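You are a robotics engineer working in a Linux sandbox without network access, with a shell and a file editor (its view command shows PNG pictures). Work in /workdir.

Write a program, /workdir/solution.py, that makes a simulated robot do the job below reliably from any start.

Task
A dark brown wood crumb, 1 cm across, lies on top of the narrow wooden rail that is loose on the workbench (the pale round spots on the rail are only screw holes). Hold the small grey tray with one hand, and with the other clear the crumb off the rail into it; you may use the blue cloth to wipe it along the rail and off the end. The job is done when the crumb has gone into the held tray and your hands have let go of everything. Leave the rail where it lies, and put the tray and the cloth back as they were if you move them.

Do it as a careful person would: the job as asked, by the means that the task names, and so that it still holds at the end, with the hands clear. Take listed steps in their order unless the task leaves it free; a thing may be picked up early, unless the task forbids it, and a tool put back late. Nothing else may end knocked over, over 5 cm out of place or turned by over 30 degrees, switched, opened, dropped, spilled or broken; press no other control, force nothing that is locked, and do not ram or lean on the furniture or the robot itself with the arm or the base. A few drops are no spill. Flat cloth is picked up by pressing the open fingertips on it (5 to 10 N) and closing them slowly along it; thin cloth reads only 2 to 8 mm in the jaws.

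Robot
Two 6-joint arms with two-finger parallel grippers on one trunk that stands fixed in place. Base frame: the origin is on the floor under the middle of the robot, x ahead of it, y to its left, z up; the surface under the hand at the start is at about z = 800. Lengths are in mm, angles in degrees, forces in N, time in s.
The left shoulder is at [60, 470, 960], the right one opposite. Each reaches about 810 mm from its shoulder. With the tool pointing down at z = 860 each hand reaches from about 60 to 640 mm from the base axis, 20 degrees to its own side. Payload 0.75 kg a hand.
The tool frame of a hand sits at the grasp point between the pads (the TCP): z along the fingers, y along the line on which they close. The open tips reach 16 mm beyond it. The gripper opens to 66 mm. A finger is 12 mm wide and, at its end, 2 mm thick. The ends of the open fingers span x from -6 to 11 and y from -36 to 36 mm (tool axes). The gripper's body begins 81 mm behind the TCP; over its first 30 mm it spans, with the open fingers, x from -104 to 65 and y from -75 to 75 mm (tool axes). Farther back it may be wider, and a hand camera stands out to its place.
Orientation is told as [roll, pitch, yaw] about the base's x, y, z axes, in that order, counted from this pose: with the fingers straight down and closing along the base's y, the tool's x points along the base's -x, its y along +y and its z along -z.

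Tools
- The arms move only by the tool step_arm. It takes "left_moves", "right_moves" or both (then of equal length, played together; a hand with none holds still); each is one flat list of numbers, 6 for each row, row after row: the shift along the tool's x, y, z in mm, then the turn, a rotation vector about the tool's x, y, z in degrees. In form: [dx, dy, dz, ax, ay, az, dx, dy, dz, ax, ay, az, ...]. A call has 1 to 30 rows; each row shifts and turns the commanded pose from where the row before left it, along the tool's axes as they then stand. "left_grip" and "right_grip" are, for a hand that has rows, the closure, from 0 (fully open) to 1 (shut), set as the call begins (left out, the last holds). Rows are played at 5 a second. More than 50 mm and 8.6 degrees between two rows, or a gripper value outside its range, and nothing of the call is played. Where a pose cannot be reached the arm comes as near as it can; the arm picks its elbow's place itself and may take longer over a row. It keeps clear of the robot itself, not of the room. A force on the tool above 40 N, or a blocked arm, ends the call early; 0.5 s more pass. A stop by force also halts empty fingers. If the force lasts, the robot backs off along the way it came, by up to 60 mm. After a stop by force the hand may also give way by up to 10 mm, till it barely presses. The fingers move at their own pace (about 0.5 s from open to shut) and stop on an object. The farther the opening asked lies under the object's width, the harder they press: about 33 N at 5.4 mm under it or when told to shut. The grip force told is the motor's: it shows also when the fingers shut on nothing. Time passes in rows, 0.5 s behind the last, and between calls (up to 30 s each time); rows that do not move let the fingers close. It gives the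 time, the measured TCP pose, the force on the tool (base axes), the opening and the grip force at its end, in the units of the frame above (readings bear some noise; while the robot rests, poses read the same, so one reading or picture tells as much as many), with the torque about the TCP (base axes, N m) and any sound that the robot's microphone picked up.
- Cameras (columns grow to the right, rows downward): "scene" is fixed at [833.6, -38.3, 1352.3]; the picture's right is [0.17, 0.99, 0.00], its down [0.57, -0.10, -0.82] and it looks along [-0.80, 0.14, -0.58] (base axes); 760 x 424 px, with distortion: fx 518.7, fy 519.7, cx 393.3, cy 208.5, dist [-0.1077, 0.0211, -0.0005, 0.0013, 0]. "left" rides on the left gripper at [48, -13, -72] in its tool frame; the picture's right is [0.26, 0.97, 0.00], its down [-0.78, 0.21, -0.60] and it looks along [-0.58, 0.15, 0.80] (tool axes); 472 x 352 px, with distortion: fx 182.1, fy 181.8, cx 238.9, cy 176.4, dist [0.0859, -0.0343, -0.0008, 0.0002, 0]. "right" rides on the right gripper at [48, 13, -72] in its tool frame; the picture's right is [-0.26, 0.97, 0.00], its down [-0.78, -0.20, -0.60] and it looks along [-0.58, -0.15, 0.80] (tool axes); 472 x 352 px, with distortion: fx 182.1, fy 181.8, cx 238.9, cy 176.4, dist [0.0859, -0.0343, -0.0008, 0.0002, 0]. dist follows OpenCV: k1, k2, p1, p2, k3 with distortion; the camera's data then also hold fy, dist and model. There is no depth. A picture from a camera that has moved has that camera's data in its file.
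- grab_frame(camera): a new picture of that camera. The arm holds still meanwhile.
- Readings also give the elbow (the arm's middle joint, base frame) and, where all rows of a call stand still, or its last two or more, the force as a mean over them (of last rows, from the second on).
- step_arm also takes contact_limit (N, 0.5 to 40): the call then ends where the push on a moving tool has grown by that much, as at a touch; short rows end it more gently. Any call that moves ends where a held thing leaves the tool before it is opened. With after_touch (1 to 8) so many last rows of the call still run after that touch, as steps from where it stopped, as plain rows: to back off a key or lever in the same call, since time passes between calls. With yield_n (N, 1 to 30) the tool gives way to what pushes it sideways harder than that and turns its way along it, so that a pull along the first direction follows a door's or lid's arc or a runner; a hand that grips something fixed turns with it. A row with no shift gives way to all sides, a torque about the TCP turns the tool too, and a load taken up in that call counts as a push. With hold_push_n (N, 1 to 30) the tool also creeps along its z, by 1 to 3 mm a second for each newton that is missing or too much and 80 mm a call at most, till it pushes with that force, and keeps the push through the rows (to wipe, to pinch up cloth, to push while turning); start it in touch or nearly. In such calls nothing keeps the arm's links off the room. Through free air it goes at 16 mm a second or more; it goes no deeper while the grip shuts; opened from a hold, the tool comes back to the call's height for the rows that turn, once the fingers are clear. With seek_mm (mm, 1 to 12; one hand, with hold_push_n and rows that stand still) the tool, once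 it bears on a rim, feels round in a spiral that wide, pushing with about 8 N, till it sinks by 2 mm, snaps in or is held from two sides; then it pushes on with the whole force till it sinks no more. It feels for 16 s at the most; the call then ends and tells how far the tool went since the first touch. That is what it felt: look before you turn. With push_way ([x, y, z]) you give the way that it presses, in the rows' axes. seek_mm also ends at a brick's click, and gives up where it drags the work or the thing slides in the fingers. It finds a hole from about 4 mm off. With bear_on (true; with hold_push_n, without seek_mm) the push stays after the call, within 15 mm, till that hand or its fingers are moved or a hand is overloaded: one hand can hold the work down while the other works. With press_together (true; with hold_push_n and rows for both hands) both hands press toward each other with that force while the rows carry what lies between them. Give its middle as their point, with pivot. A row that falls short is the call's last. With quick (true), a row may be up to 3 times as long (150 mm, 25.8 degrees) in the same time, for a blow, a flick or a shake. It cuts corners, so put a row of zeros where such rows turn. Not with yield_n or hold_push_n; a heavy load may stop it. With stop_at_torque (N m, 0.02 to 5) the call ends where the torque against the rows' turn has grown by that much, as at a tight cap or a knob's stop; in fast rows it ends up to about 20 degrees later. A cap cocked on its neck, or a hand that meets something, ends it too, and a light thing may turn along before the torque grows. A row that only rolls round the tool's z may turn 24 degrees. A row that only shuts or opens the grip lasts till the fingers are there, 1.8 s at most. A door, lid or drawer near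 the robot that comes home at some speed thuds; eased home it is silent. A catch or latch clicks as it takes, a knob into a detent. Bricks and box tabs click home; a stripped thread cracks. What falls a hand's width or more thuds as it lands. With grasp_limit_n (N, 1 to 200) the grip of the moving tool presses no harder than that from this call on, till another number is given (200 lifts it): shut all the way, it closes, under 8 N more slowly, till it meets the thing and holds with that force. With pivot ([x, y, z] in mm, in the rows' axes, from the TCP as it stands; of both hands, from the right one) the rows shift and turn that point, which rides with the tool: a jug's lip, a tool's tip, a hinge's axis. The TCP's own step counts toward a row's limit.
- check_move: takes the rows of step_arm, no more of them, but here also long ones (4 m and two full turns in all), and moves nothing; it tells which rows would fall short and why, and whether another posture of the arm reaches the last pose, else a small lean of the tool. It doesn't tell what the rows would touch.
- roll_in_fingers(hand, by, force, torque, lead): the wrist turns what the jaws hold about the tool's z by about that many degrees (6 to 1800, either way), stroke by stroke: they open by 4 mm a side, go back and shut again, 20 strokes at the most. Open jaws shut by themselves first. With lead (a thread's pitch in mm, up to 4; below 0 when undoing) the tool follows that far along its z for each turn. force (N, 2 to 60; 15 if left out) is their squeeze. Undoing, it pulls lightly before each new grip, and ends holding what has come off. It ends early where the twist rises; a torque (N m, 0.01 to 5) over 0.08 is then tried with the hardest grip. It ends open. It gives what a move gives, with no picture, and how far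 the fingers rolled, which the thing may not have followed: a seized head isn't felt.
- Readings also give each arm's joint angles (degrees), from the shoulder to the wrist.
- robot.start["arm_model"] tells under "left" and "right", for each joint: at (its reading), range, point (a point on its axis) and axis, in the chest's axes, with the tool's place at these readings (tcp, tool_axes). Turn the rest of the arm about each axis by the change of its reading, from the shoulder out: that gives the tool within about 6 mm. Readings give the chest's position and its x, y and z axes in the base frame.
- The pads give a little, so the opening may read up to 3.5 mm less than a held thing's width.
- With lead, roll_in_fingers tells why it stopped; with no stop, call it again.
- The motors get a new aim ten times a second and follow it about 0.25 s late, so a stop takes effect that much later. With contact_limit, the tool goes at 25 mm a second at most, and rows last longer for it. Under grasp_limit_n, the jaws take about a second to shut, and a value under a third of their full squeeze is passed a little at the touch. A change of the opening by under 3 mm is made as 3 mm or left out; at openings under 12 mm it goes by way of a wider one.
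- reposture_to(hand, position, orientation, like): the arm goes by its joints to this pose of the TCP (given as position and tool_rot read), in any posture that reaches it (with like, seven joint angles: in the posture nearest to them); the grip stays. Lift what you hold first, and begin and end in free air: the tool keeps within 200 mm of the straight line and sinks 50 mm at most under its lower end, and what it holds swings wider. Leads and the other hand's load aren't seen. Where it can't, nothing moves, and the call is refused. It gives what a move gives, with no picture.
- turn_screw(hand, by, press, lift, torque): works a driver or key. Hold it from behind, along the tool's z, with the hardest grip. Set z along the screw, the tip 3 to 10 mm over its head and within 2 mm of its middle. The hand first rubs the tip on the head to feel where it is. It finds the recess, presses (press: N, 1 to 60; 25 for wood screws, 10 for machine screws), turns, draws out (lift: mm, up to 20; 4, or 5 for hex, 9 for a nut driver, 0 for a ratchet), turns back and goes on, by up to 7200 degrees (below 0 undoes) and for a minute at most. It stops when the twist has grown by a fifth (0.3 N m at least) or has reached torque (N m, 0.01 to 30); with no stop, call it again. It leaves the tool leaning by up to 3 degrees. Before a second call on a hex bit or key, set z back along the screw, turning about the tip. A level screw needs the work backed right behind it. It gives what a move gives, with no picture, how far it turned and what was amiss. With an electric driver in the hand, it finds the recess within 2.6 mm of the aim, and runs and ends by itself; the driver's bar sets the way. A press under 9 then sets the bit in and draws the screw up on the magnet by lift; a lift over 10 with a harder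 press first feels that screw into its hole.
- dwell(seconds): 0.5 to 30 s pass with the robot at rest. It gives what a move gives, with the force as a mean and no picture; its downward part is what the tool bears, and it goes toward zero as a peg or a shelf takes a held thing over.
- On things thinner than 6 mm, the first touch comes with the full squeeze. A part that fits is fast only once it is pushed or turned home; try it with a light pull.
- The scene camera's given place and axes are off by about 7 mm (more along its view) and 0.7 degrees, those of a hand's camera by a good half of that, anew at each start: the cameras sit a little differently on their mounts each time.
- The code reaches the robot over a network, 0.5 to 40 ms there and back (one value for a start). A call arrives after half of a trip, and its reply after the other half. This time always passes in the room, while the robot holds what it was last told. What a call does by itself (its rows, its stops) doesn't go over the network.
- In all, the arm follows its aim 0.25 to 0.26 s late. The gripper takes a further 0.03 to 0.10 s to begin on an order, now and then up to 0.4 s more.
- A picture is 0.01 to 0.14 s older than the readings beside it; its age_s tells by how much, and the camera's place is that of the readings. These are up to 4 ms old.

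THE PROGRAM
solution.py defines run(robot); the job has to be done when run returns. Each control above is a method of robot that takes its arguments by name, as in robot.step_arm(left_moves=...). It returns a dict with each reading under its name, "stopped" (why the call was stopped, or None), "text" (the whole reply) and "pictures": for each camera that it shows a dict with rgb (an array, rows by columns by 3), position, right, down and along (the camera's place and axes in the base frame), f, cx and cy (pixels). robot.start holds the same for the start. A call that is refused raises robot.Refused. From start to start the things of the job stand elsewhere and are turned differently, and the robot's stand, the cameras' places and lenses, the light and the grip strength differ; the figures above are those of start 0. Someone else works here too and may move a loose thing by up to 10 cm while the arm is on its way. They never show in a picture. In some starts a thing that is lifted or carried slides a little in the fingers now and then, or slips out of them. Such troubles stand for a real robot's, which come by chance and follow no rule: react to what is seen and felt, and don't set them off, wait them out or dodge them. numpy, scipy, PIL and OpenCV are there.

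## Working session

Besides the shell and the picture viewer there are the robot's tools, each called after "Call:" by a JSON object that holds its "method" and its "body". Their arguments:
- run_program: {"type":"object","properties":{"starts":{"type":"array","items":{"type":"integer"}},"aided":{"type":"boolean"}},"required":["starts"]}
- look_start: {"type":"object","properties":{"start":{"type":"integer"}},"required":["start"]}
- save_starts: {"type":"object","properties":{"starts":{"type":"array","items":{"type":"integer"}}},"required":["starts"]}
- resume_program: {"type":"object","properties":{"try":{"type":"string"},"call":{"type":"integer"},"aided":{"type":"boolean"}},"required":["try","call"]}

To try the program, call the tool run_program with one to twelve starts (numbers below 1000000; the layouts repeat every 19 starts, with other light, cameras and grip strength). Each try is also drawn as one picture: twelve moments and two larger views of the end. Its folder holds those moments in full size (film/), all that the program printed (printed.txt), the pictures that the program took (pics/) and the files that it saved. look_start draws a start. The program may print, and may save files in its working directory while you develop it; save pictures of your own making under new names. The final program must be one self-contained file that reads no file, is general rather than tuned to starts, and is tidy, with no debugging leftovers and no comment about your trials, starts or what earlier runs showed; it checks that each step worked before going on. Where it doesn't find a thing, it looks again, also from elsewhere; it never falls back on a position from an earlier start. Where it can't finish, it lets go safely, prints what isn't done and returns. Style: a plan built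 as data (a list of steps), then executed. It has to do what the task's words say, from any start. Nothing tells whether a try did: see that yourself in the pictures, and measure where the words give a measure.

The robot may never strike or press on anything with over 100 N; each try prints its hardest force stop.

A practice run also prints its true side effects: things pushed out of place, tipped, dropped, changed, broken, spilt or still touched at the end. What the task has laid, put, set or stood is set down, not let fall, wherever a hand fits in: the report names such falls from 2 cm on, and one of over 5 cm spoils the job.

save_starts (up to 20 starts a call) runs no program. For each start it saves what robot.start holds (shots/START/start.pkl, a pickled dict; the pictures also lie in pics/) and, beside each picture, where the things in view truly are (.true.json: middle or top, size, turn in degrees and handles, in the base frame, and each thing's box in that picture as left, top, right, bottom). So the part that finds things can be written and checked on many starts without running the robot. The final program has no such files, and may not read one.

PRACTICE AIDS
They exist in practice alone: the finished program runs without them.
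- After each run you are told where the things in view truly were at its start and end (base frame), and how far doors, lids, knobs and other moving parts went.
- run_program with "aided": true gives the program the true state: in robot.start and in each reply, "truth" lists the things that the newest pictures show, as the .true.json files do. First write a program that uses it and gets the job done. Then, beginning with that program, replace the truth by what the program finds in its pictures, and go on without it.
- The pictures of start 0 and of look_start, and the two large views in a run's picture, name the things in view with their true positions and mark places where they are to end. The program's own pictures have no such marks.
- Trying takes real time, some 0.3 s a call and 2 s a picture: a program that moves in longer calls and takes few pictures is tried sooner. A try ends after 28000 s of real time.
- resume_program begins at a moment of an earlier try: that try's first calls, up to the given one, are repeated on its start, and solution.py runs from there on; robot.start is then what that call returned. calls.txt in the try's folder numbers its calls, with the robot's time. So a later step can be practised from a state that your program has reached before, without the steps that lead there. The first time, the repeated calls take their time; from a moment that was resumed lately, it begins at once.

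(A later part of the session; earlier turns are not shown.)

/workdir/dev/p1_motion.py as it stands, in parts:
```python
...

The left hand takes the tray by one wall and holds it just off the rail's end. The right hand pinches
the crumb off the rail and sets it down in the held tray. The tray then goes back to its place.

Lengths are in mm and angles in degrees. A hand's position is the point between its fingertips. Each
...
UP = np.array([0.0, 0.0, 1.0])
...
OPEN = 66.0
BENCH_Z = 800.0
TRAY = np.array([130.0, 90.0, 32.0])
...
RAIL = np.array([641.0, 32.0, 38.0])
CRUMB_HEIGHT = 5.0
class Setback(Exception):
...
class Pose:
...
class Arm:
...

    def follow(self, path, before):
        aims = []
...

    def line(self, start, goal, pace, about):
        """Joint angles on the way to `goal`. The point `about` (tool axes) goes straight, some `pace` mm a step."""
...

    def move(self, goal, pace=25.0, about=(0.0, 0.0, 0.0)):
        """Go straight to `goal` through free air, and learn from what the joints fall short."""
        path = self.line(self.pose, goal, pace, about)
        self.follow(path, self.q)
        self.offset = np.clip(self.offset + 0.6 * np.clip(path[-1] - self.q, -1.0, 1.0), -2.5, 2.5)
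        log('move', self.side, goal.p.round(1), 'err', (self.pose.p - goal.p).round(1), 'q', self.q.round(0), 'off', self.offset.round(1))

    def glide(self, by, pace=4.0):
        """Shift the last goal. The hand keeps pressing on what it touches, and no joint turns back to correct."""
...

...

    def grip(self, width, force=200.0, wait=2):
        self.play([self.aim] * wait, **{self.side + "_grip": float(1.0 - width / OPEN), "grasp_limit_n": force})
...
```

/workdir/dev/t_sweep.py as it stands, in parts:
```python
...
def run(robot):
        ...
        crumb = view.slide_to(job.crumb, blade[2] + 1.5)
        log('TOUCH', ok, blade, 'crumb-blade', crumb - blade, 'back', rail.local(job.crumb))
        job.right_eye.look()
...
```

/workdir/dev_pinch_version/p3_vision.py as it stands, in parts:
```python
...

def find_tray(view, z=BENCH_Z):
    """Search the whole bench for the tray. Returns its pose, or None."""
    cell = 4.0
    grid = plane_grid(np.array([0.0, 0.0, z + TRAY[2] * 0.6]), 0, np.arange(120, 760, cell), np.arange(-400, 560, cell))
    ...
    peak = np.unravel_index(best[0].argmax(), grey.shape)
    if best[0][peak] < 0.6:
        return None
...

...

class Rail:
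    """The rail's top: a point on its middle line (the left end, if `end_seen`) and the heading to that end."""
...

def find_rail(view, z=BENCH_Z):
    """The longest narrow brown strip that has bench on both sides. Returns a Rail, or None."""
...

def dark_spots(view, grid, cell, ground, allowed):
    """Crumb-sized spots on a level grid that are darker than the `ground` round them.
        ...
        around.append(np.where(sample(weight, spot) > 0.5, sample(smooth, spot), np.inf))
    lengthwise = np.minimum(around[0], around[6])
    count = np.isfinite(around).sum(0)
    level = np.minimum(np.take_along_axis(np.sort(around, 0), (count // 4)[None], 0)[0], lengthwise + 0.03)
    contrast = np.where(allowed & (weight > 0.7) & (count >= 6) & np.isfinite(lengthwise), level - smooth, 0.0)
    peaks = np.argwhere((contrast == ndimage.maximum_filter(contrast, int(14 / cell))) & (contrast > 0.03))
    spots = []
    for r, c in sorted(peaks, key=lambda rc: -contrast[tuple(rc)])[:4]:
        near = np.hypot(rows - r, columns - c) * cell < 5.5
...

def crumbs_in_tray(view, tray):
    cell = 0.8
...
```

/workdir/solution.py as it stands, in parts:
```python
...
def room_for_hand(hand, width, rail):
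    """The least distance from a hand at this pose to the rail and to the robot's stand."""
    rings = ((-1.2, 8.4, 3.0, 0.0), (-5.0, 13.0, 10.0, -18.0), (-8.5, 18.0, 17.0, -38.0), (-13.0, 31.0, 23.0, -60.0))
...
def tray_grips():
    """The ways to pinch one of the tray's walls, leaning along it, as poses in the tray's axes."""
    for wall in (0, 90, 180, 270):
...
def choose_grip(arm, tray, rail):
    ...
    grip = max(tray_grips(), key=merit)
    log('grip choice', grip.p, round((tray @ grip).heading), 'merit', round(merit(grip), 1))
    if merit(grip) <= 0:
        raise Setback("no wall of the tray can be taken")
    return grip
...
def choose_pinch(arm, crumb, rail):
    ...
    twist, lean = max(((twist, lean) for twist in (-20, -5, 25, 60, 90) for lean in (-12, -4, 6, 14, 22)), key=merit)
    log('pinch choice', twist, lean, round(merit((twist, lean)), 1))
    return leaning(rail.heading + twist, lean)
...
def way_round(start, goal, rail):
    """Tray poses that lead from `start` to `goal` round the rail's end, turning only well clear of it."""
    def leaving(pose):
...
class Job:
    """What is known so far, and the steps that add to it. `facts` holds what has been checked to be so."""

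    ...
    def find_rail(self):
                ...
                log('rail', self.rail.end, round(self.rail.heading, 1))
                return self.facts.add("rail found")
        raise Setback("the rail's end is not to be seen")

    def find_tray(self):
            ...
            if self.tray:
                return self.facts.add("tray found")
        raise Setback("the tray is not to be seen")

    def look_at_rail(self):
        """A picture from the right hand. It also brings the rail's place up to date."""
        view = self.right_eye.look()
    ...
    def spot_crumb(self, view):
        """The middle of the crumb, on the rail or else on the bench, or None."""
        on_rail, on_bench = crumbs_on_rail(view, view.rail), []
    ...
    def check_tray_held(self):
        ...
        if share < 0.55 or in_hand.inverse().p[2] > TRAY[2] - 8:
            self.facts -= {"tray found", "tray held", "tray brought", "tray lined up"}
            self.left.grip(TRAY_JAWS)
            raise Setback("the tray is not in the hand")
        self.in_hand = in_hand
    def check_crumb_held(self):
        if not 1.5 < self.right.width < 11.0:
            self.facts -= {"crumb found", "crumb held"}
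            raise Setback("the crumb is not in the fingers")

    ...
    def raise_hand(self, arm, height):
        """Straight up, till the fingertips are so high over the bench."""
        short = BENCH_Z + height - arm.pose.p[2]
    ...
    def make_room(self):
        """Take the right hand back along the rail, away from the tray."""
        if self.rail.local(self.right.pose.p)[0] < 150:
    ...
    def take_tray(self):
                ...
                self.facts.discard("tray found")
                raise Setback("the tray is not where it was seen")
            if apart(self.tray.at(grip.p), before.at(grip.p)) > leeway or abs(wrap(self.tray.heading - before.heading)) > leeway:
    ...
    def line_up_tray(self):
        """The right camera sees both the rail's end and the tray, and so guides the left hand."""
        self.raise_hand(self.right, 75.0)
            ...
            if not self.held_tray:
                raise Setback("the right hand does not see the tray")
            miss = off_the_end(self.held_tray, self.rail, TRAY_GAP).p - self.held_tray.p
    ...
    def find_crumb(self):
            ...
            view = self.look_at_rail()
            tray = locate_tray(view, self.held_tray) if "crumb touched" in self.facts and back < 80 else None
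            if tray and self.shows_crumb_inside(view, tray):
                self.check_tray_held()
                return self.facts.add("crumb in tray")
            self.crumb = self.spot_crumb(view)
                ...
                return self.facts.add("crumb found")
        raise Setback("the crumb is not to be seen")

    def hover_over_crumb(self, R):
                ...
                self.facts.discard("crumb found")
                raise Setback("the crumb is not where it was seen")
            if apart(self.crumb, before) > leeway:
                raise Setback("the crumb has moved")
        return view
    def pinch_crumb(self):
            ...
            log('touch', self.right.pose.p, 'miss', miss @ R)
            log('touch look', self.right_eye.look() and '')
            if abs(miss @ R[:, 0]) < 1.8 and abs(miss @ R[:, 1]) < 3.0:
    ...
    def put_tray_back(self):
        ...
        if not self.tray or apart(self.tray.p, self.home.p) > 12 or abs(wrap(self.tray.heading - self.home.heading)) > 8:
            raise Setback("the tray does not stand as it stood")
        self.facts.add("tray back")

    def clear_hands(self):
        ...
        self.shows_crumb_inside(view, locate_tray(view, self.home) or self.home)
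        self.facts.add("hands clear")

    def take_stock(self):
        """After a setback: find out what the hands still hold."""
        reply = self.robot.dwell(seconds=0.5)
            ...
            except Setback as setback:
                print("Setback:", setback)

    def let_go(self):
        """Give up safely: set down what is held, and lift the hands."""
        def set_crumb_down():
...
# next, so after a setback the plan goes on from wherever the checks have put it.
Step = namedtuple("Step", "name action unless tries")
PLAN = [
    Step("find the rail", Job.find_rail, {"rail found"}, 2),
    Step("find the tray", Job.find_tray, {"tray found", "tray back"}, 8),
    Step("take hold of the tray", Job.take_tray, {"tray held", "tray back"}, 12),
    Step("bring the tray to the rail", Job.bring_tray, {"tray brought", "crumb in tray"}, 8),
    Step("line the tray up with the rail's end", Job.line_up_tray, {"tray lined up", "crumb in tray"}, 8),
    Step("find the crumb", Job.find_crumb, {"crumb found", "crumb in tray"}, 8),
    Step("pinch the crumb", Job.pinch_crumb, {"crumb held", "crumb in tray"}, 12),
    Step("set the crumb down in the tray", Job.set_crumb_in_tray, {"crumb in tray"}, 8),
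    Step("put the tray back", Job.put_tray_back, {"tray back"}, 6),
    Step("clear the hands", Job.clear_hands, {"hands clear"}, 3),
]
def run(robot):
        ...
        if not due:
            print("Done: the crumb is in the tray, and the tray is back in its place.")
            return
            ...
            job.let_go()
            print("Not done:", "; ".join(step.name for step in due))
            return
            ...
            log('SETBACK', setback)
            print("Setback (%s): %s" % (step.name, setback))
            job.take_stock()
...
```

View /tmp/a.png

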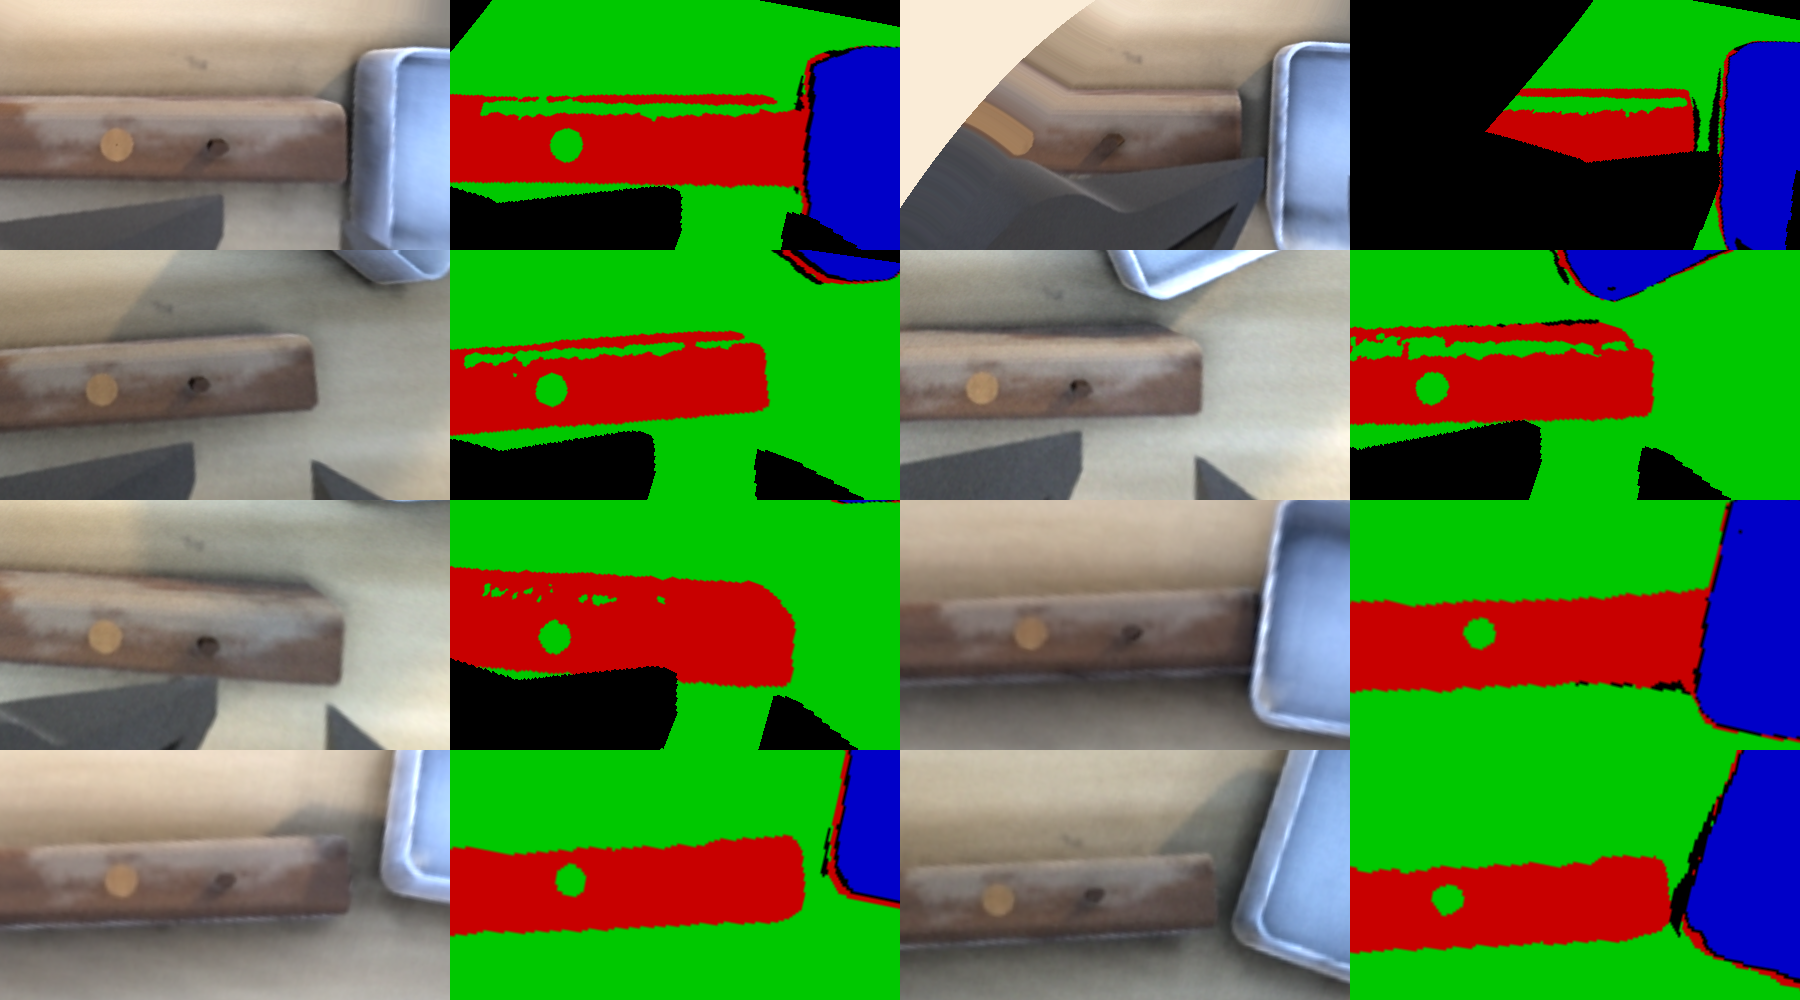

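```bash
cd /workdir; python3 - <<'EOF'
p='/workdir/dev/p3_vision.py'; s=open(p).read()

a=s.index('def find_tray(view'); b=s.index('    cell = 4.0')
s=s[:a]+'''def search_tray(view, z=BENCH_Z):
    """Search the whole bench for a grey patch of the tray's size. Returns its rough pose, or None."""
'''+s[b:]
a=s.index('    if best[0][peak] < 0.6:'); b=s.index('class Rail:')
s=s[:a]+'''    log('search_tray', round(best[0][peak], 2), grid[peak], best[1][peak])
    return Pose(np.r_[grid[peak][:2], z], turn(UP * best[1][peak])) if best[0][peak] > 0.6 else None


def locate_tray(view, guess):
    """The tray near its expected pose, else wherever the picture shows it. Returns its pose, or None."""
    fits = [fit_tray(view, guess, 10.0)]
    rough = search_tray(view, guess.p[2]) if fits[0][1] < 0.8 else None
    if rough:
        twist = wrap(2 * (rough.heading - guess.heading)) / 2
        fits.append(fit_tray(view, Pose(rough.p, turn(UP * twist) @ guess.R), 14.0, (6.0, 2.5)))
    pose, share = max(fits, key=lambda fit: fit[1])
    log('locate_tray', [round(f[1], 2) for f in fits], pose.p, round(pose.heading, 1), 'tilt', np.degrees(pose.R[:2, 2]))
    return pose if share > 0.55 and abs(pose.p[2] - guess.p[2]) < 30 else None


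'''+s[b:]

a=s.index('def find_rail(view'); b=s.index('def dark_spots(')
s=s[:a]+'''def find_rail(view):
    """The longest narrow brown strip that has bench on both sides. Returns a Rail, or None."""
    cell = 1.5
    grid = plane_grid(np.array([0.0, 0.0, BENCH_Z + RAIL[2]]), 0, np.arange(220, 700, cell), np.arange(-700, 320, cell))
    pixels = view.project(grid)
    brown = ((sample(view.brown, pixels) > 0.5) & view.shows(pixels)).astype(np.uint8)
    brown = cv2.morphologyEx(brown, cv2.MORPH_OPEN, np.ones((4, 4), np.uint8))
    brown = cv2.morphologyEx(brown, cv2.MORPH_CLOSE, np.ones((13, 5), np.uint8))
    _, labels, stats, _ = cv2.connectedComponentsWithStats(brown)
    best, rail = 0.0, None
    for label in np.flatnonzero(stats[1:, cv2.CC_STAT_AREA] * cell ** 2 > 700) + 1:
        spots = grid[labels == label]
        axis = np.linalg.eigh(np.cov(spots[:, :2].T))[1][:, 1]
        heading = np.degrees(np.arctan2(axis[1], axis[0])) % 180
        strip = measure_strip(view, spots.mean(0), heading, np.ptp(spots @ way(heading)) / 2 + 40)
        if strip and strip[0] > best:
            best, rail = strip
    return rail


def measure_strip(view, centre, heading, half_length):
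    """Straighten a brown strip and find its left end. Returns (length, Rail), or None.

    It goes by the edge that is farther from the camera, since the rail's side shows along the other."""
    along, across = np.arange(-half_length, half_length, 1.0), np.arange(-55, 55.1, 0.5)
    blur = 1.0 * (view.origin[2] - centre[2]) / view.K[0, 0]
    for _ in range(3):
        pixels = view.project(plane_grid(centre, heading, along, across))
        shown = view.shows(pixels)
        brown, bench = sample(view.brown, pixels) * shown, sample(view.bench, pixels) * shown
        flank = np.r_[np.ones(8), np.zeros(9)][:, None] / 8
        rises, falls = (cv2.filter2D(bench, -1, k) * cv2.filter2D(brown, -1, k[::-1].copy()) for k in (flank, flank[::-1].copy()))
        low, high = across[rises[:130].argmax(0)], across[90 + falls[90:].argmax(0)]
        good = (rises[:130].max(0) > 0.5) & (falls[90:].max(0) > 0.5) & (high - low > 20) & (high - low < 80)
        if good.sum() < 20:
            return None
        middle = low + blur + RAIL[1] / 2 if (view.origin - centre) @ way(heading + 90) > 0 else high - blur - RAIL[1] / 2
        slope, offset = least_squares(lambda x: x[0] * along[good] + x[1] - middle[good], [0.0, np.median(middle[good])], loss="cauchy").x
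        centre, heading = centre + way(heading + 90) * offset, heading + np.degrees(np.arctan(slope))
    core = np.abs(across) < 9
    seen = shown[core].mean(0) > 0.5
    wood = ndimage.binary_opening(seen & (brown[core].sum(0) > 0.5 * shown[core].sum(0)), np.ones(7))
    if not wood.any():
        return None
    last = np.flatnonzero(wood)[-1]
    lit = sample(view.light, pixels)[core].mean(0) > -0.7
    end_seen = last + 9 < len(along) and seen[last + 2:last + 9].all() and (lit & seen)[last + 3:last + 30].any()
    return good.sum(), Rail(centre + way(heading) * (along[last] + 0.5 - blur), heading, bool(end_seen))


'''+s[b:]

a=s.index('    lengthwise = np.minimum(around[0]'); b=s.index('    peaks = np.argwhere')
s=s[:a]+'''    count = np.isfinite(around).sum(0)
    lengthwise, streak = np.minimum(around[0], around[6]), np.maximum(around[:6], around[6:]).min(0)
    level = np.take_along_axis(np.sort(around, 0), (count // 4)[None], 0)[0]
    level = np.minimum(level, np.minimum(lengthwise, streak) + 0.03)
    contrast = np.where(allowed & (weight > 0.7) & (count >= 6) & np.isfinite(lengthwise), level - smooth, 0.0)
'''+s[b:]
s=s.replace('''def crumbs_in_tray(''','''def crumbs_near(view, point, heading, radius):
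    cell = 0.6
    span = np.arange(-radius - 14, radius + 14, cell)
    grid = plane_grid(point, heading, span, span)
    return dark_spots(view, grid, cell, sample(view.grey, view.project(grid)) < 0.5, np.linalg.norm(grid - point, axis=-1) < radius)


def crumbs_in_tray(''')
open(p,'w').write(s)

p='/workdir/dev/p1_motion.py'; s=open(p).read()
a=s.index('    def follow(self'); b=s.index('    def line(self')
s=s[:a]+'''    def follow(self, path, turn_back=True):
        aims = []
        for q in path:
            moving = np.abs(q - self.before) > 0.06
            self.sense = np.where(moving & turn_back, np.sign(q - self.before), self.sense)
            self.before = np.where(moving, q, self.before)
            aims.append(self.chain.forward(q + self.lead(q))[0])
        if not self.play(aims):
            raise Setback("the %s hand was stopped on its way" % self.side)

'''+s[b:]
s=s.replace('''        path = self.line(self.pose, goal, pace, about)
        self.follow(path, self.q)
''','''        path, self.before = self.line(self.pose, goal, pace, about), self.q
        self.follow(path)
''')
a=s.index('    def glide(self'); b=s.index('    def grip(self')
s=s[:a]+'''    def glide(self, by, pace=4.0, turn_back=True):
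        """Shift the last goal, with no correction: the hand goes on bearing on what it touches."""
        self.follow(self.line(self.goal, self.goal.shifted(by), pace, np.zeros(3)), turn_back)
        log('glide', self.side, self.goal.p.round(1), 'err', (self.pose.p - self.goal.p).round(1))

    def touch_down(self, depth):
        """Sink till the hand stalls on something, `depth` mm at most, then ease off so that it rests lightly."""
        self.glide(-4.0 * UP)
        heights, stalled = [self.pose.p[2]], 0.0
        for _ in range(int(depth / 2) - 2):
            self.glide(-2.0 * UP)
            heights.append(self.pose.p[2])
            stalled = stalled + 2.0 if heights[-2] - heights[-1] < 0.8 else 0.0
            if stalled >= 6.0 and heights[-1] > self.goal.p[2] + 3.5:
                return self.glide(UP * (stalled - 1.0), turn_back=False)
        raise Setback("the %s hand does not touch down" % self.side)

'''+s[b:]
s=s.replace('''The left hand takes the tray by one wall and holds it just off the rail's end. The right hand pinches
the crumb off the rail and sets it down in the held tray. The tray then goes back to its place.
''','''The left hand takes the tray by one wall and holds it like a dustpan against the rail's end. The right
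hand sweeps the crumb along the rail with one fingertip, off the end and into the tray. The tray then
goes back to its place. A crumb that misses the tray is pinched off the bench and set down in it.
''')
open(p,'w').write(s)
EOF
cat > dev/p4_job.py <<'EOF'


# ---------------------------------------------------------------- choosing poses

TRAY_JAWS, SWEEP_JAWS, PINCH_JAWS = 34.0, 26.0, 19.0
TRAY_LIFT, TRAY_PITCH = 18.0, 6.0       # the tray when carried, and when held against the rail
WAITING_GAP = 48.0                      # between the rail's end and the tray, before the two are lined up
BLADE = np.array([3.6, -SWEEP_JAWS / 2, 0.0])   # the middle of the sweeping fingertip's edge, in tool axes
RUN_UP, STROKE, FOLLOW_THROUGH = 13.0, 62.0, 14.0
STAND_FRONT, STAND_TOP = 195.0, 865.0   # the robot's own stand


def room_for_hand(hand, width, rail):
    """The least distance from a hand at this pose to the rail and to the robot's stand."""
    rings = ((-1.2, 8.4, 3.0, 0.0), (-5.0, 13.0, 10.0, -18.0), (-8.5, 18.0, 17.0, -38.0), (-13.0, 31.0, 23.0, -60.0))
    fingers = [[x, side * (width / 2 + y), z] for *xs, y, z in rings for x in xs for side in (-1, 1)]
    points = hand.at(fingers + [[x, y, -97.0] for x in (-104, 0, 65) for y in (-75, -40, 0, 40, 75)])
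    back, across = rail.local(points)
    off_rail = np.column_stack([np.maximum(-back, back - RAIL[0]), np.abs(across) - RAIL[1] / 2, points[:, 2] - rail.end[2]])
    off_stand = points[:, [0, 2]] - [STAND_FRONT, STAND_TOP]
    return min(np.linalg.norm(np.maximum(off, 0), axis=1).min() for off in (off_rail, off_stand))


def tray_grips():
    """The ways to pinch one of the tray's walls, leaning along it, as poses in the tray's axes."""
    for wall in (0, 90, 180, 270):
        out, behind = (TRAY[1] / 2, 26.0) if wall % 180 else (TRAY[0] / 2, 10.0)
        for heading in (wall - 90, wall + 90):
            for lean in (34.0, 27.0):
                yield Pose(way(wall) * (out - 1.5) - way(heading) * behind + UP * (TRAY[2] - 22.0), leaning(heading, lean))


def mouth_of(grip):
    """The middle of the rim that a gripping hand points to, with x leading out over it, in the tray's axes."""
    facing = 90.0 * round(grip.heading / 90.0)
    return Pose(way(facing) * TRAY / 2 + UP * TRAY[2], turn(UP * facing))


def waiting_pose(tray, grip, rail):
    """The lifted tray with its mouth toward the rail's end. It keeps the tilt that it showed on the bench."""
    mouth = tray @ mouth_of(grip)
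    R = mouth.R @ turn(UP * wrap(rail.heading + 180 - mouth.heading))
    return Pose(np.r_[rail.at(-WAITING_GAP, 10.0)[:2], mouth.p[2] + TRAY_LIFT], R) @ mouth_of(grip).inverse()


def choose_grip(arm, tray, home, rail):
    def merit(grip):
        hand = tray @ grip
        turning = abs(wrap(hand.heading - rail.heading - 180))
        if turning > 115:
            return -np.inf
        ease = min(arm.ease(pose) for pose in (hand, backed_off(hand, 130), home @ grip, waiting_pose(tray, grip, rail) @ grip))
        worst = min(ease, 0.6 * min(room_for_hand(pose @ grip, TRAY_JAWS, rail) for pose in (tray, home)), 18.0)
        return worst + (worst > 0) * (abs(grip.p[1]) / 10 + 20 * grip.R[2, 0] - turning / 45)

    grip = max(tray_grips(), key=merit)
    log('grip choice', grip.p, round((tray @ grip).heading), 'lean', round(np.degrees(np.arcsin(grip.R[2, 0]))), 'merit', round(merit(grip), 1))
    if merit(grip) <= 0:
        raise Setback("no wall of the tray can be taken")
    return grip


def backed_off(hand, by):
    return hand.shifted(-hand.R[:, 2] * by)


def way_round(start, goal, rail):
    """Tray poses that lead from `start` to `goal` round the rail's end, turning only well clear of it."""
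    def leaving(pose):
        back, across = rail.local(pose.p)
        short = back + np.hypot(*TRAY[:2]) / 2 + 25.0
        if short < 5:
            return [pose]
        aside = way(rail.heading + 90) * np.sign(across) * 10.0 * (abs(across) > TRAY[1] / 2)
        return [pose, pose.shifted(aside + way(rail.heading) * short)]

    return leaving(start) + leaving(goal)[::-1]


def behind_crumb(crumb, heading):
    """The hand's pose for a stroke: one fingertip behind the crumb, the other ahead and in the air."""
    R = turn(way(heading - 90) * 28.0) @ leaning(heading + 90, 0)
    return Pose(crumb - way(heading) * RUN_UP - UP * CRUMB_HEIGHT / 2 - R @ BLADE, R)


def round_crumb(crumb, R):
    """The hand's pose for a pinch: the crumb between the fingertips, toward their lower corner."""
    pad = np.array([3.6 - 4.5 * R[2, 0], 0.0, -2.0])
    return Pose(np.r_[(crumb - R @ pad)[:2], crumb[2] - CRUMB_HEIGHT / 2], R)


def choose_pinch(arm, crumb, rail):
    """Tool axes for a pinch that keeps the hand off the rail."""
    def merit(choice):
        twist, lean = choice
        hand = round_crumb(crumb, leaning(rail.heading + twist, lean))
        room = room_for_hand(hand, PINCH_JAWS, rail)
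        return min(arm.ease(hand), arm.ease(hand.shifted(UP * 55)), 2 * room, 14.0) - abs(twist + 5) / 30 - abs(lean - 10) / 4

    twist, lean = max(((twist, lean) for twist in (-20, -5, 25, 60, 90) for lean in (-14, -6, 2, 10, 18, 26)), key=merit)
    log('pinch choice', twist, lean, round(merit((twist, lean)), 1))
    return leaning(rail.heading + twist, lean)


# ---------------------------------------------------------------- the job

LEFT_LOOKOUTS = [Pose([410, 270, 1060], leaning(-90, 45)), Pose([340, 140, 1040], leaning(-90, 35)),
                 Pose([480, 200, 1000], leaning(-70, 35)), Pose([400, 380, 1040], leaning(-90, 35))]
RIGHT_LOOKOUTS = [Pose([400, -160, 1020], leaning(90, 42)), Pose([460, -110, 990], leaning(90, 38)),
                  Pose([360, -260, 1000], leaning(90, 42)), Pose([350, -60, 1000], leaning(90, 38))]
CRUMB_LOOKOUTS = [(55, 0, 110), (90, 12, 60), (170, 0, 70), (30, 70, 100), (60, -60, 100), (190, 70, 90), (270, 0, 90)]
TRAY_FACTS = {"tray found", "tray held", "tray brought", "tray at the end"}


class Job:
    """What is known so far, and the steps that add to it. `facts` holds what has been checked to be so."""

    def __init__(self, robot):
        self.robot = robot
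        self.left, self.right = Arm(robot, "left"), Arm(robot, "right")
        self.left_eye, self.right_eye = HandCamera(self.left), HandCamera(self.right)
        self.facts = set()
        self.rail = self.crumb = None           # as the right hand sees them
        self.tray = None                        # as the left hand last saw it on the bench
        self.home = None                        # its pose before it was first taken
        self.in_hand = None                     # its pose in the left hand's axes
        self.specks = []                        # spots on the bench that proved not to be the crumb

    @property
    def held_tray(self):
        return self.left.pose @ self.in_hand

    @property
    def mouth(self):
        return mouth_of(self.in_hand.inverse())

    # -- looking

    def look_at_rail(self):
        """A picture from the right hand. It also brings the rail's place up to date."""
        view = self.right_eye.look()
        rail = find_rail(view)
        if rail and abs(wrap(rail.heading - self.rail.heading)) < 20:
            self.rail = rail if rail.end_seen else Rail(rail.at(rail.local(self.rail.end)[0]), rail.heading, True)
        log('rail', rail and (rail.end, round(rail.heading, 1), rail.end_seen))
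        return view

    def sight_tray(self, view):
        """The held tray as the right hand's picture shows it."""
        levelled = turn(np.degrees(np.cross(self.tray.R[:, 2], UP))) @ self.held_tray.R
        tray = locate_tray(view, Pose(self.held_tray.p, levelled))
        if not tray:
            raise Setback("the right hand does not see the tray")
        return tray

    def mouth_by_rail(self, view):
        """How the held tray's mouth stands to the rail's end: the gap, the offset across it, the twist."""
        mouth = self.sight_tray(view) @ self.mouth
        lift = 0.0 if "tray down" in self.facts else (self.held_tray @ self.mouth).p[2] - (self.tray @ self.mouth).p[2]
        back, across = self.rail.local(view.slide_to(mouth.p, BENCH_Z + TRAY[2] + lift))
        twist = wrap(mouth.heading - self.rail.heading - 180)
        log('MOUTH gap %.1f across %.1f twist %.1f' % (-back + across * np.radians(twist), across, twist))
        return -back + across * np.radians(twist), across, twist

    def spot_crumb(self, view):
        """The middle of the crumb, on the rail or else on the bench, or None."""
        on_rail, on_bench = crumbs_on_rail(view, self.rail), []
        spots = [p for contrast, p in on_rail if contrast > (0.16 if self.rail.local(p)[0] > 12 else 0.28)]
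        if not spots:
            on_bench = crumbs_on_bench(view, self.rail)
            spots = [p for contrast, p in on_bench if contrast > 0.5 and all(apart(p, speck) > 25 for speck in self.specks)]
        log('spots', [(round(c, 2), np.array(self.rail.local(p))) for c, p in on_rail[:3]], [(round(c, 2), p) for c, p in on_bench[:3]])
        return spots[0] if spots else None

    def crumb_inside(self, view, tray):
        spots = crumbs_in_tray(view, tray)
        log('inside', [(round(c, 2), tray.local(p)[:2], round(float(sample(view.blue, view.project(p[None]))[0]), 2)) for c, p in spots[:3]])
        return any(contrast > 0.6 for contrast, _ in spots)

    def check_tray_held(self):
        """Measure how the tray sits in the left hand; it may have slid, or slipped out. Returns the picture."""
        view = self.left_eye.look()
        pose, share = fit_tray(view, view.hand @ self.in_hand, 12.0, (5.0, 4.0))
        log('in hand', round(share, 2), 'width', self.left.width, 'slid', pose.local(view.hand.p) - self.in_hand.inverse().p, turn_of(self.in_hand.R.T @ view.hand.R.T @ pose.R))
        if self.left.width < 0.8:
            self.facts -= TRAY_FACTS
            raise Setback("the tray is not in the hand")
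        if share > 0.45:
            self.in_hand = view.hand.inverse() @ pose
        return view

    def check_crumb_held(self):
        if not 1.5 < self.right.width < 10.0:
            self.facts -= {"crumb found", "crumb fallen", "crumb held"}
            raise Setback("the crumb is not in the fingers")

    # -- moving

    def raise_hand(self, arm, height):
        """Straight up, till the fingertips are so high over the bench."""
        short = BENCH_Z + height - arm.pose.p[2]
        if short > 3:
            arm.move(arm.pose.shifted(UP * short), pace=8.0)

    def look_from(self, back, across, height):
        """Look down from so high over the rail, with the open fingers to either side of it."""
        self.raise_hand(self.right, 75.0)
        if self.right.width < OPEN - 5:
            self.right.grip(OPEN)
        self.right.move(Pose(self.rail.at(back, across, height), leaning(self.rail.heading, 30)))
        return self.look_at_rail()

    def make_room(self):
        """Take the right hand back along the rail, away from the tray."""
        if self.rail.local(self.right.pose.p)[0] < 150:
            self.raise_hand(self.right, 75.0)
            self.right.move(Pose(self.rail.at(180, 0, 90), leaning(self.rail.heading, 25)))

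    def move_tray(self, goal, pace):
        self.left.move(goal @ self.in_hand.inverse(), pace, about=self.in_hand.p)

    def carry_tray(self, goal):
        if "tray down" in self.facts:
            self.facts -= {"tray down", "tray at the end"}
            self.left.move(self.left.pose.shifted(way(self.rail.heading) * 14 + UP * 10), pace=4.0)
        start = Pose(np.r_[self.held_tray.p[:2], goal.p[2]], self.held_tray.R)
        for pose in way_round(start, goal, self.rail):
            self.move_tray(pose, 10.0)
        self.check_tray_held()

    def come_down(self, pose_for):
        """Bring the right hand down to `pose_for(crumb)` in two looks. Returns the lower one's picture."""
        self.right.move(pose_for(self.crumb).shifted(UP * 55), pace=18.0)
        before, self.crumb = self.crumb, self.spot_crumb(self.look_at_rail())
        if self.crumb is None or abs(self.crumb[2] - before[2]) > RAIL[2] / 2:
            self.specks += [before] if "crumb fallen" in self.facts else []
            self.facts -= {"crumb found", "crumb fallen"}
            raise Setback("the crumb is not where it was seen")
        if apart(self.crumb, before) > 30:
            raise Setback("the crumb has moved")
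        self.right.move(pose_for(self.crumb).shifted(UP * 18), pace=10.0)
        view = self.right_eye.look()
        spots = crumbs_near(view, self.crumb, self.rail.heading, 11.0)
        log('near', [(round(c, 2), p - self.crumb) for c, p in spots[:2]])
        if not spots or spots[0][0] < 0.16:
            raise Setback("the crumb has moved")
        self.rail = Rail(self.rail.end + spots[0][1] - self.crumb, self.rail.heading, True)
        self.crumb = spots[0][1]
        self.right.glide(pose_for(self.crumb).p + UP * 14 - self.right.goal.p)
        self.right.touch_down(36.0)
        return view

    # -- the steps

    def find_rail(self):
        for lookout in RIGHT_LOOKOUTS:
            self.right.move(lookout)
            self.rail = find_rail(self.right_eye.look())
            if self.rail and self.rail.end_seen:
                self.look_from(90, 0, 100)
                return self.facts.add("rail found")
        raise Setback("the rail's end is not to be seen")

    def find_tray(self):
        self.make_room()
        self.raise_hand(self.left, 90.0)
        if self.left.width < OPEN - 5:
            self.left.grip(OPEN)
        for lookout in LEFT_LOOKOUTS:
            self.left.move(lookout)
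            tray = search_tray(self.left_eye.look())
            if tray:
                self.left.move(Pose(tray.p + [0, 85, 150], leaning(-90, 32)))
                tray = locate_tray(self.left_eye.look(), tray)
            if tray:
                flipped = self.tray and abs(wrap(tray.heading - self.tray.heading)) > 90
                self.tray = Pose(tray.p, tray.R @ turn(UP * (180 if flipped else 0)))
                return self.facts.add("tray found")
        raise Setback("the tray is not to be seen")

    def take_tray(self):
        grip = choose_grip(self.left, self.tray, self.home or self.tray, self.rail)
        self.facts.discard("tray found")
        for distance, leeway in ((130, 35.0), (55, 15.0), (0, 9.0)):
            self.left.move(backed_off(self.tray @ grip, distance), pace=20.0 if distance else 7.0)
            view = self.left_eye.look()
            tray = locate_tray(view, self.tray) if distance else fit_tray(view, self.tray, 8.0)[0]
            log('take', distance, tray and (tray.at(grip.p) - self.tray.at(grip.p), tray.local(view.hand.p) - grip.p))
            if not tray or apart(tray.at(grip.p), self.tray.at(grip.p)) > leeway or abs(wrap(tray.heading - self.tray.heading)) > leeway:
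                raise Setback("the tray is not where it was seen")
            self.tray = tray
            if self.left.width > TRAY_JAWS + 5:
                self.left.grip(TRAY_JAWS)
        self.home = self.home or self.tray
        self.left.grip(0.0, wait=5)
        self.in_hand = view.hand.inverse() @ self.tray
        self.facts = self.facts - {"tray down"} | {"tray found", "tray held"}
        self.left.move(self.left.pose.shifted(UP * TRAY_LIFT), pace=4.0)
        self.check_tray_held()

    def bring_tray(self):
        self.carry_tray(waiting_pose(self.tray, self.in_hand.inverse(), self.rail))
        self.facts.add("tray brought")

    def find_crumb(self):
        for lookout in CRUMB_LOOKOUTS:
            view = self.look_from(*lookout)
            if "crumb touched" in self.facts and lookout[0] < 60:
                if self.crumb_inside(self.check_tray_held(), self.held_tray) or self.crumb_inside(view, self.sight_tray(view)):
                    return self.facts.add("crumb in tray")
            self.crumb = self.spot_crumb(view)
            if self.crumb is not None and self.crumb[2] > self.rail.end[2]:
                return self.facts.add("crumb found")
            if self.crumb is not None and "tray down" not in self.facts:
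                return self.facts.update({"crumb found", "crumb fallen"})
            if "tray down" in self.facts and (self.crumb is not None or lookout[0] > 100):
                self.facts.discard("tray brought")
                raise Setback("the crumb is neither on the rail nor in the tray")
        self.specks = []
        raise Setback("the crumb is not to be seen")

    def set_tray_to_end(self):
        """The right camera sees both the rail's end and the tray, and so guides the left hand."""
        view = self.look_from(20, -10, 100)
        self.facts.discard("tray brought")
        for _ in range(4):
            gap, across, twist = self.mouth_by_rail(view)
            mouth = self.held_tray @ self.mouth
            level = (self.tray @ self.mouth).R @ turn(UP * wrap(mouth.heading - twist - (self.tray @ self.mouth).heading))
            goal = mouth.p - way(self.rail.heading) * (gap - 13.0) - way(self.rail.heading + 90) * across
            goal = Pose(np.r_[goal[:2], (self.tray @ self.mouth).p[2] + 14.0], level @ turn([0, TRAY_PITCH, 0]))
            if apart(goal.p, mouth.p) < 7 and np.linalg.norm(turn_of(goal.R.T @ mouth.R)) < 3:
                break
            self.move_tray(goal @ self.mouth.inverse(), 6.0)
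            view = self.look_at_rail()
        else:
            raise Setback("the tray does not line up with the rail")
        self.facts.add("tray down")
        self.left.touch_down(40.0)
        for _ in range(4):
            gap = self.mouth_by_rail(self.look_at_rail())[0]
            if gap < 1.5:
                self.check_tray_held()
                return self.facts.update({"tray brought", "tray at the end"})
            self.left.glide(-way(self.rail.heading) * min(gap + 2.0, 25.0))
        raise Setback("the tray does not come up to the rail's end")

    def sweep_crumb(self):
        """One stroke toward the rail's end, and over it if the crumb is near enough."""
        self.raise_hand(self.right, 75.0)
        self.right.grip(SWEEP_JAWS)
        heading = self.rail.heading
        view = self.come_down(lambda crumb: behind_crumb(crumb, heading))
        back, across = self.rail.local(self.crumb)
        blade = self.right.pose.at(BLADE)
        crumb = view.slide_to(self.crumb, blade[2] + 1.2)
        spots = crumbs_near(self.right_eye.look(), crumb, heading, 7.0)
        log('TOUCH', blade, 'crumb-blade', crumb - blade, [(round(c, 2), p - blade) for c, p in spots[:2]], 'back %.1f across %.1f' % (back, across))
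        if spots and spots[0][0] > 0.16:
            crumb = spots[0][1]
        self.check_tray_held()
        length = back + FOLLOW_THROUGH if back < STROKE else min(STROKE, back - 40.0)
        self.facts.add("crumb touched")
        self.right.glide((crumb - way(heading) * 7.0 - blade) * [1, 1, 0])
        self.right.glide(way(heading) * (length + 7.0) - way(heading + 90) * np.clip(across, -0.2 * length, 0.2 * length), pace=16.0)
        log('stroke look', self.right_eye.look() and '')
        self.right.move(self.right.pose.shifted(UP * 25 - way(heading) * 8), pace=6.0)
        self.crumb = self.crumb + way(heading) * (length + 4.0)
        if back < STROKE:
            self.facts.discard("crumb found")
            if self.crumb_inside(self.check_tray_held(), self.held_tray):
                self.facts.add("crumb in tray")

    def pinch_crumb(self):
        self.raise_hand(self.right, 75.0)
        self.right.grip(PINCH_JAWS)
        R = choose_pinch(self.right, self.crumb, self.rail)
        view = self.come_down(lambda crumb: round_crumb(crumb, R))
        crumb = view.slide_to(self.crumb, self.right.pose.p[2] + CRUMB_HEIGHT / 2)
        log('TOUCH', self.right.pose.p, 'miss', (round_crumb(crumb, R).p - self.right.pose.p) @ R)
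        self.right.glide(round_crumb(crumb, R).p - self.right.pose.p)
        self.facts.add("crumb touched")
        log('touch look', self.right_eye.look() and '')
        self.right.grip(0.0, force=5.0, wait=6)
        self.check_crumb_held()
        self.facts.add("crumb held")
        self.right.move(self.right.pose.shifted(UP * (TRAY_LIFT + TRAY[2] + 14)), pace=6.0)

    def set_crumb_in_tray(self):
        R = leaning(self.rail.heading - 15, 32)
        self.right.move(Pose(self.rail.at(-15, 20, TRAY_LIFT + 12), R), pace=10.0)
        self.check_crumb_held()
        mouth = self.sight_tray(self.right_eye.look()) @ self.mouth
        for height in (14.0, -20.0):
            self.right.move(Pose(mouth.at([-32.0, 0.0, height]), R), pace=6.0)
        self.check_tray_held()
        self.right.grip(15.0)
        self.facts -= {"crumb found", "crumb fallen", "crumb held"}
        self.right.move(backed_off(self.right.pose, 60).shifted(UP * 15), pace=8.0)
        if self.crumb_inside(self.check_tray_held(), self.held_tray):
            self.facts.add("crumb in tray")

    def put_tray_back(self):
        self.make_room()
        self.carry_tray(self.home.shifted(UP * TRAY_LIFT))
        self.move_tray(self.home.shifted(UP * 10), 3.0)
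        self.release_tray()
        tray = locate_tray(self.left_eye.look(), self.home)
        if not tray or apart(tray.p, self.home.p) > 15 or abs(wrap(tray.heading - self.home.heading)) > 10:
            self.tray = self.home
            raise Setback("the tray does not stand as it stood")
        self.facts.add("tray back")

    def release_tray(self):
        self.left.touch_down(40.0)
        self.left.grip(TRAY_JAWS)
        self.facts -= TRAY_FACTS
        self.left.move(backed_off(self.left.pose, 55).shifted(UP * 5), pace=8.0)

    def clear_hands(self):
        self.left.move(backed_off(self.left.pose, 60).shifted(UP * 10))
        view = self.left_eye.look()
        if not self.crumb_inside(view, locate_tray(view, self.home) or self.home):
            print("The crumb does not show in the tray from here.")
        for arm in (self.right, self.left):
            self.raise_hand(arm, 170.0)
            arm.grip(OPEN)
        self.facts.add("hands clear")

    def take_stock(self):
        """After a setback: find out what the hands still hold."""
        reply = self.robot.dwell(seconds=0.5)
        self.left.read(reply)
        self.right.read(reply)
        for fact, check in (("crumb held", self.check_crumb_held), ("tray held", self.check_tray_held)):
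            try:
                if fact in self.facts:
                    check()
            except Setback as setback:
                print("Setback:", setback)

    def let_go(self):
        """Give up safely: set down what is held, and lift the hands."""
        def set_crumb_down():
            self.right.move(Pose(self.rail.at(60, 0, 20), leaning(self.rail.heading - 5, 14)), pace=8.0)
            self.right.touch_down(36.0)
            self.right.grip(PINCH_JAWS)

        for fact, action in (("crumb held", set_crumb_down), ("tray held", self.put_tray_back), ("tray held", self.release_tray)):
            try:
                if fact in self.facts:
                    action()
            except (Setback, self.robot.Refused) as setback:
                print("Setback:", setback)
        for arm in (self.right, self.left):
            try:
                self.raise_hand(arm, 170.0)
            except (Setback, self.robot.Refused) as setback:
                print("Setback:", setback)


# A step is due as long as none of the facts under `unless` holds. The first step that is due is done
# next, so after a setback the plan goes on from wherever the checks have put it.
Step = namedtuple("Step", "name action unless tries")
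PLAN = [
    Step("find the rail", Job.find_rail, {"rail found"}, 2),
    Step("find the tray", Job.find_tray, {"tray found", "tray back"}, 10),
    Step("take hold of the tray", Job.take_tray, {"tray held", "tray back"}, 10),
    Step("bring the tray to the rail", Job.bring_tray, {"tray brought", "crumb in tray"}, 10),
    Step("find the crumb", Job.find_crumb, {"crumb found", "crumb in tray"}, 12),
    Step("hold the tray against the rail's end", Job.set_tray_to_end, {"tray at the end", "crumb fallen", "crumb in tray"}, 8),
    Step("sweep the crumb into the tray", Job.sweep_crumb, {"crumb fallen", "crumb in tray"}, 15),
    Step("pick up the fallen crumb", Job.pinch_crumb, {"crumb held", "crumb in tray"}, 10),
    Step("set the fallen crumb in the tray", Job.set_crumb_in_tray, {"crumb in tray"}, 6),
    Step("put the tray back", Job.put_tray_back, {"tray back"}, 6),
    Step("clear the hands", Job.clear_hands, {"hands clear"}, 3),
]


def run(robot):
    job, tried = Job(robot), Counter()
    while True:
        due = [step for step in PLAN if not step.unless & job.facts]
        if not due:
            print("Done: the crumb is in the tray, and the tray is back in its place.")
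            return
        step = due[0]
        tried[step.name] += 1
        if tried[step.name] > step.tries:
            job.let_go()
            print("Not done:", "; ".join(step.name for step in due))
            return
        log('STEP', step.name)
        try:
            step.action(job)
        except (Setback, robot.Refused) as setback:
            log('SETBACK', setback)
            print("Setback (%s): %s" % (step.name, setback))
            job.take_stock()
EOF
cat > /tmp/t1.py <<'EOF'
exec(open('/workdir/dev/env.py').read())
for run in sorted(glob.glob('/workdir/runs/012_start*')):
    s=int(run.split('start')[1]); cam=rig(s)['right']
    for f in sorted(glob.glob(run+'/v*'))[:3]:
        d=pickle.load(open(f,'rb')); v=feed(cam,d); r=find_rail(v)
        sp=crumbs_on_rail(v,r)
        print(f[-26:-10],r.end_seen,round(r.heading,1),[(round(c,2),np.round(r.local(p),1).tolist()) for c,p in sp[:3]])
arm=rig(0)['left'].arm
for s in range(19):
    T=truth(s); t=T['screw tray']; tray=Pose(np.array(t['centre'])-UP*16,turn(UP*t['yaw'])); rail=Rail(np.array(T['aft toe rail']['centre'])+[0,320.5,19],90,True)
    LOG.clear(); g=choose_grip(arm,tray,tray,rail)
    print(s,tray.p[:2],LOG[0][1:],'room %.0f'%room_for_hand(tray@g,34,rail),'look ease %.0f'%arm.ease(Pose(tray.p + [0, 85, 150], leaning(-90, 32))))
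arm=rig(0)['right'].arm
for e in ([420,-30],[470,20]):
    rail=Rail(np.r_[e,838.],90,True)
    print([round(arm.ease(p)) for p in (behind_crumb(rail.at(150),90),behind_crumb(rail.at(-27),90),behind_crumb(rail.at(0,0,55),90),Pose(rail.at(20,-10,100),leaning(90,30)),Pose(rail.at(-80,10,26),leaning(75,32)),Pose(rail.at(-80,10,-8),leaning(75,32)))],[round(arm.ease(Pose(rail.at(*l),leaning(90,30)))) for l in CRUMB_LOOKOUTS])
EOF
python3 /tmp/t1.py
```

```text
012_start11/v001 True 92.8 [(0.34, [47.5, -1.7]), (0.09, [158.6, -13.5]), (0.07, [5.2, 3.1])]
012_start11/v002 True 92.3 [(0.26, [47.7, 3.2]), (0.14, [159.9, -10.7]), (0.09, [193.8, -11.2])]
012_start11/v003 True 94.2 [(0.46, [48.7, -1.6]), (0.08, [4.7, 3.8]), (0.08, [82.5, 6.5])]
/012_start3/v001 True 86.1 [(0.33, [56.6, -1.8]), (0.13, [5.4, 5.3]), (0.08, [96.8, 7.2])]
/012_start3/v002 True 88.4 [(0.22, [51.7, 1.5]), (0.12, [307.1, 6.1]), (0.09, [306.0, -9.8])]
/012_start3/v003 True 86.0 [(0.39, [53.8, -2.4]), (0.13, [5.2, 4.4]), (0.08, [99.0, -10.9])]
/012_start5/v001 True 91.5 [(0.41, [51.9, -1.2]), (0.09, [87.8, 7.0]), (0.09, [4.5, 4.5])]
/012_start5/v002 True 90.5 [(0.25, [49.9, 0.7]), (0.07, [163.5, -11.8]), (0.07, [121.0, -11.7])]
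/012_start5/v003 True 91.4 [(0.45, [50.4, -2.8]), (0.08, [85.0, 5.5]), (0.08, [94.8, -10.8])]
/012_start8/v001 True 88.6 [(0.53, [55.3, 0.5]), (0.07, [94.2, 9.1]), (0.06, [103.8, -4.6])]
/012_start8/v002 True 90.1 [(0.29, [53.1, 2.4]), (0.15, [316.0, 7.6]), (0.13, [75.1, -12.8])]
/012_start8/v003 True 89.1 [(0.57, [2.4, 8.4]), (0.38, [56.7, -0.9]), (0.3, [2.5, -6.9])]
0 [367. 100.] (array([-26. , -43.5,  10. ]), -166, 'lean', 27, 'merit', np.float64(29.7)) room 88 look ease 42
1 [410. 134.] (array([ 63.5, -10. ,  10. ]), -118, 'lean', 34, 'merit', np.float64(29.6)) room 115 look ease 48
2 [526.  69.] (array([-63.5, -10. ,  10. ]), -52, 'lean', 34, 'merit', np.float64(29.1)) room 153 look ease 37
3 [345.  69.] (array([63.5, 10. , 10. ]), -84, 'lean', 34, 'merit', np.float64(30.1)) room 66 look ease 39
4 [286. 102.] (array([26. , 43.5, 10. ]), -141, 'lean', 34, 'merit', np.float64(32.4)) room 66 look ease 37
5 [312.  17.] (array([26. , 43.5, 10. ]), -156, 'lean', 34, 'merit', np.float64(32.1)) room 43 look ease 35
6 [567. 106.] (array([-26. , -43.5,  10. ]), -83, 'lean', 34, 'merit', np.float64(33.4)) room 98 look ease 31
7 [381. 132.] (array([-63.5,  10. ,  10. ]), -139, 'lean', 34, 'merit', np.float64(29.1)) room 120 look ease 45
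8 [430. 104.] (array([-26. ,  43.5,  10. ]), -93, 'lean', 34, 'merit', np.float64(33.5)) room 103 look ease 48
9 [364.  63.] (array([-63.5,  10. ,  10. ]), -143, 'lean', 34, 'merit', np.float64(29.0)) room 112 look ease 40
10 [504.  97.] (array([-26. ,  43.5,  10. ]), 3, 'lean', 34, 'merit', np.float64(31.5)) room 72 look ease 44
11 [309.  93.] (array([-63.5,  10. ,  10. ]), -133, 'lean', 34, 'merit', np.float64(29.2)) room 52 look ease 38
12 [305. 153.] (array([-26. ,  43.5,  10. ]), -162, 'lean', 34, 'merit', np.float64(31.9)) room 69 look ease 42
13 [565. 155.] (array([ 26. , -43.5,  10. ]), 24, 'lean', 34, 'merit', np.float64(31.0)) room 47 look ease 35
14 [511. 113.] (array([63.5, 10. , 10. ]), -46, 'lean', 27, 'merit', np.float64(27.1)) room 139 look ease 44
15 [328. 136.] (array([-26. ,  43.5,  10. ]), -102, 'lean', 34, 'merit', np.float64(33.3)) room 122 look ease 42
16 [368. 105.] (array([63.5, 10. , 10. ]), -109, 'lean', 34, 'merit', np.float64(29.8)) room 61 look ease 43
17 [323. 132.] (array([26. , 43.5, 10. ]), -156, 'lean', 34, 'merit', np.float64(32.1)) room 120 look ease 42
18 [365.  78.] (array([-26. ,  43.5,  10. ]), -129, 'lean', 34, 'merit', np.float64(32.7)) room 85 look ease 41
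[33, 30, 38, 42, 29, 25] [46, 37, 42, 38, 39, 40, 50]
[37, 11, 19, 21, 6, 8] [34, 38, 45, 41, 10, 42, 51]
```

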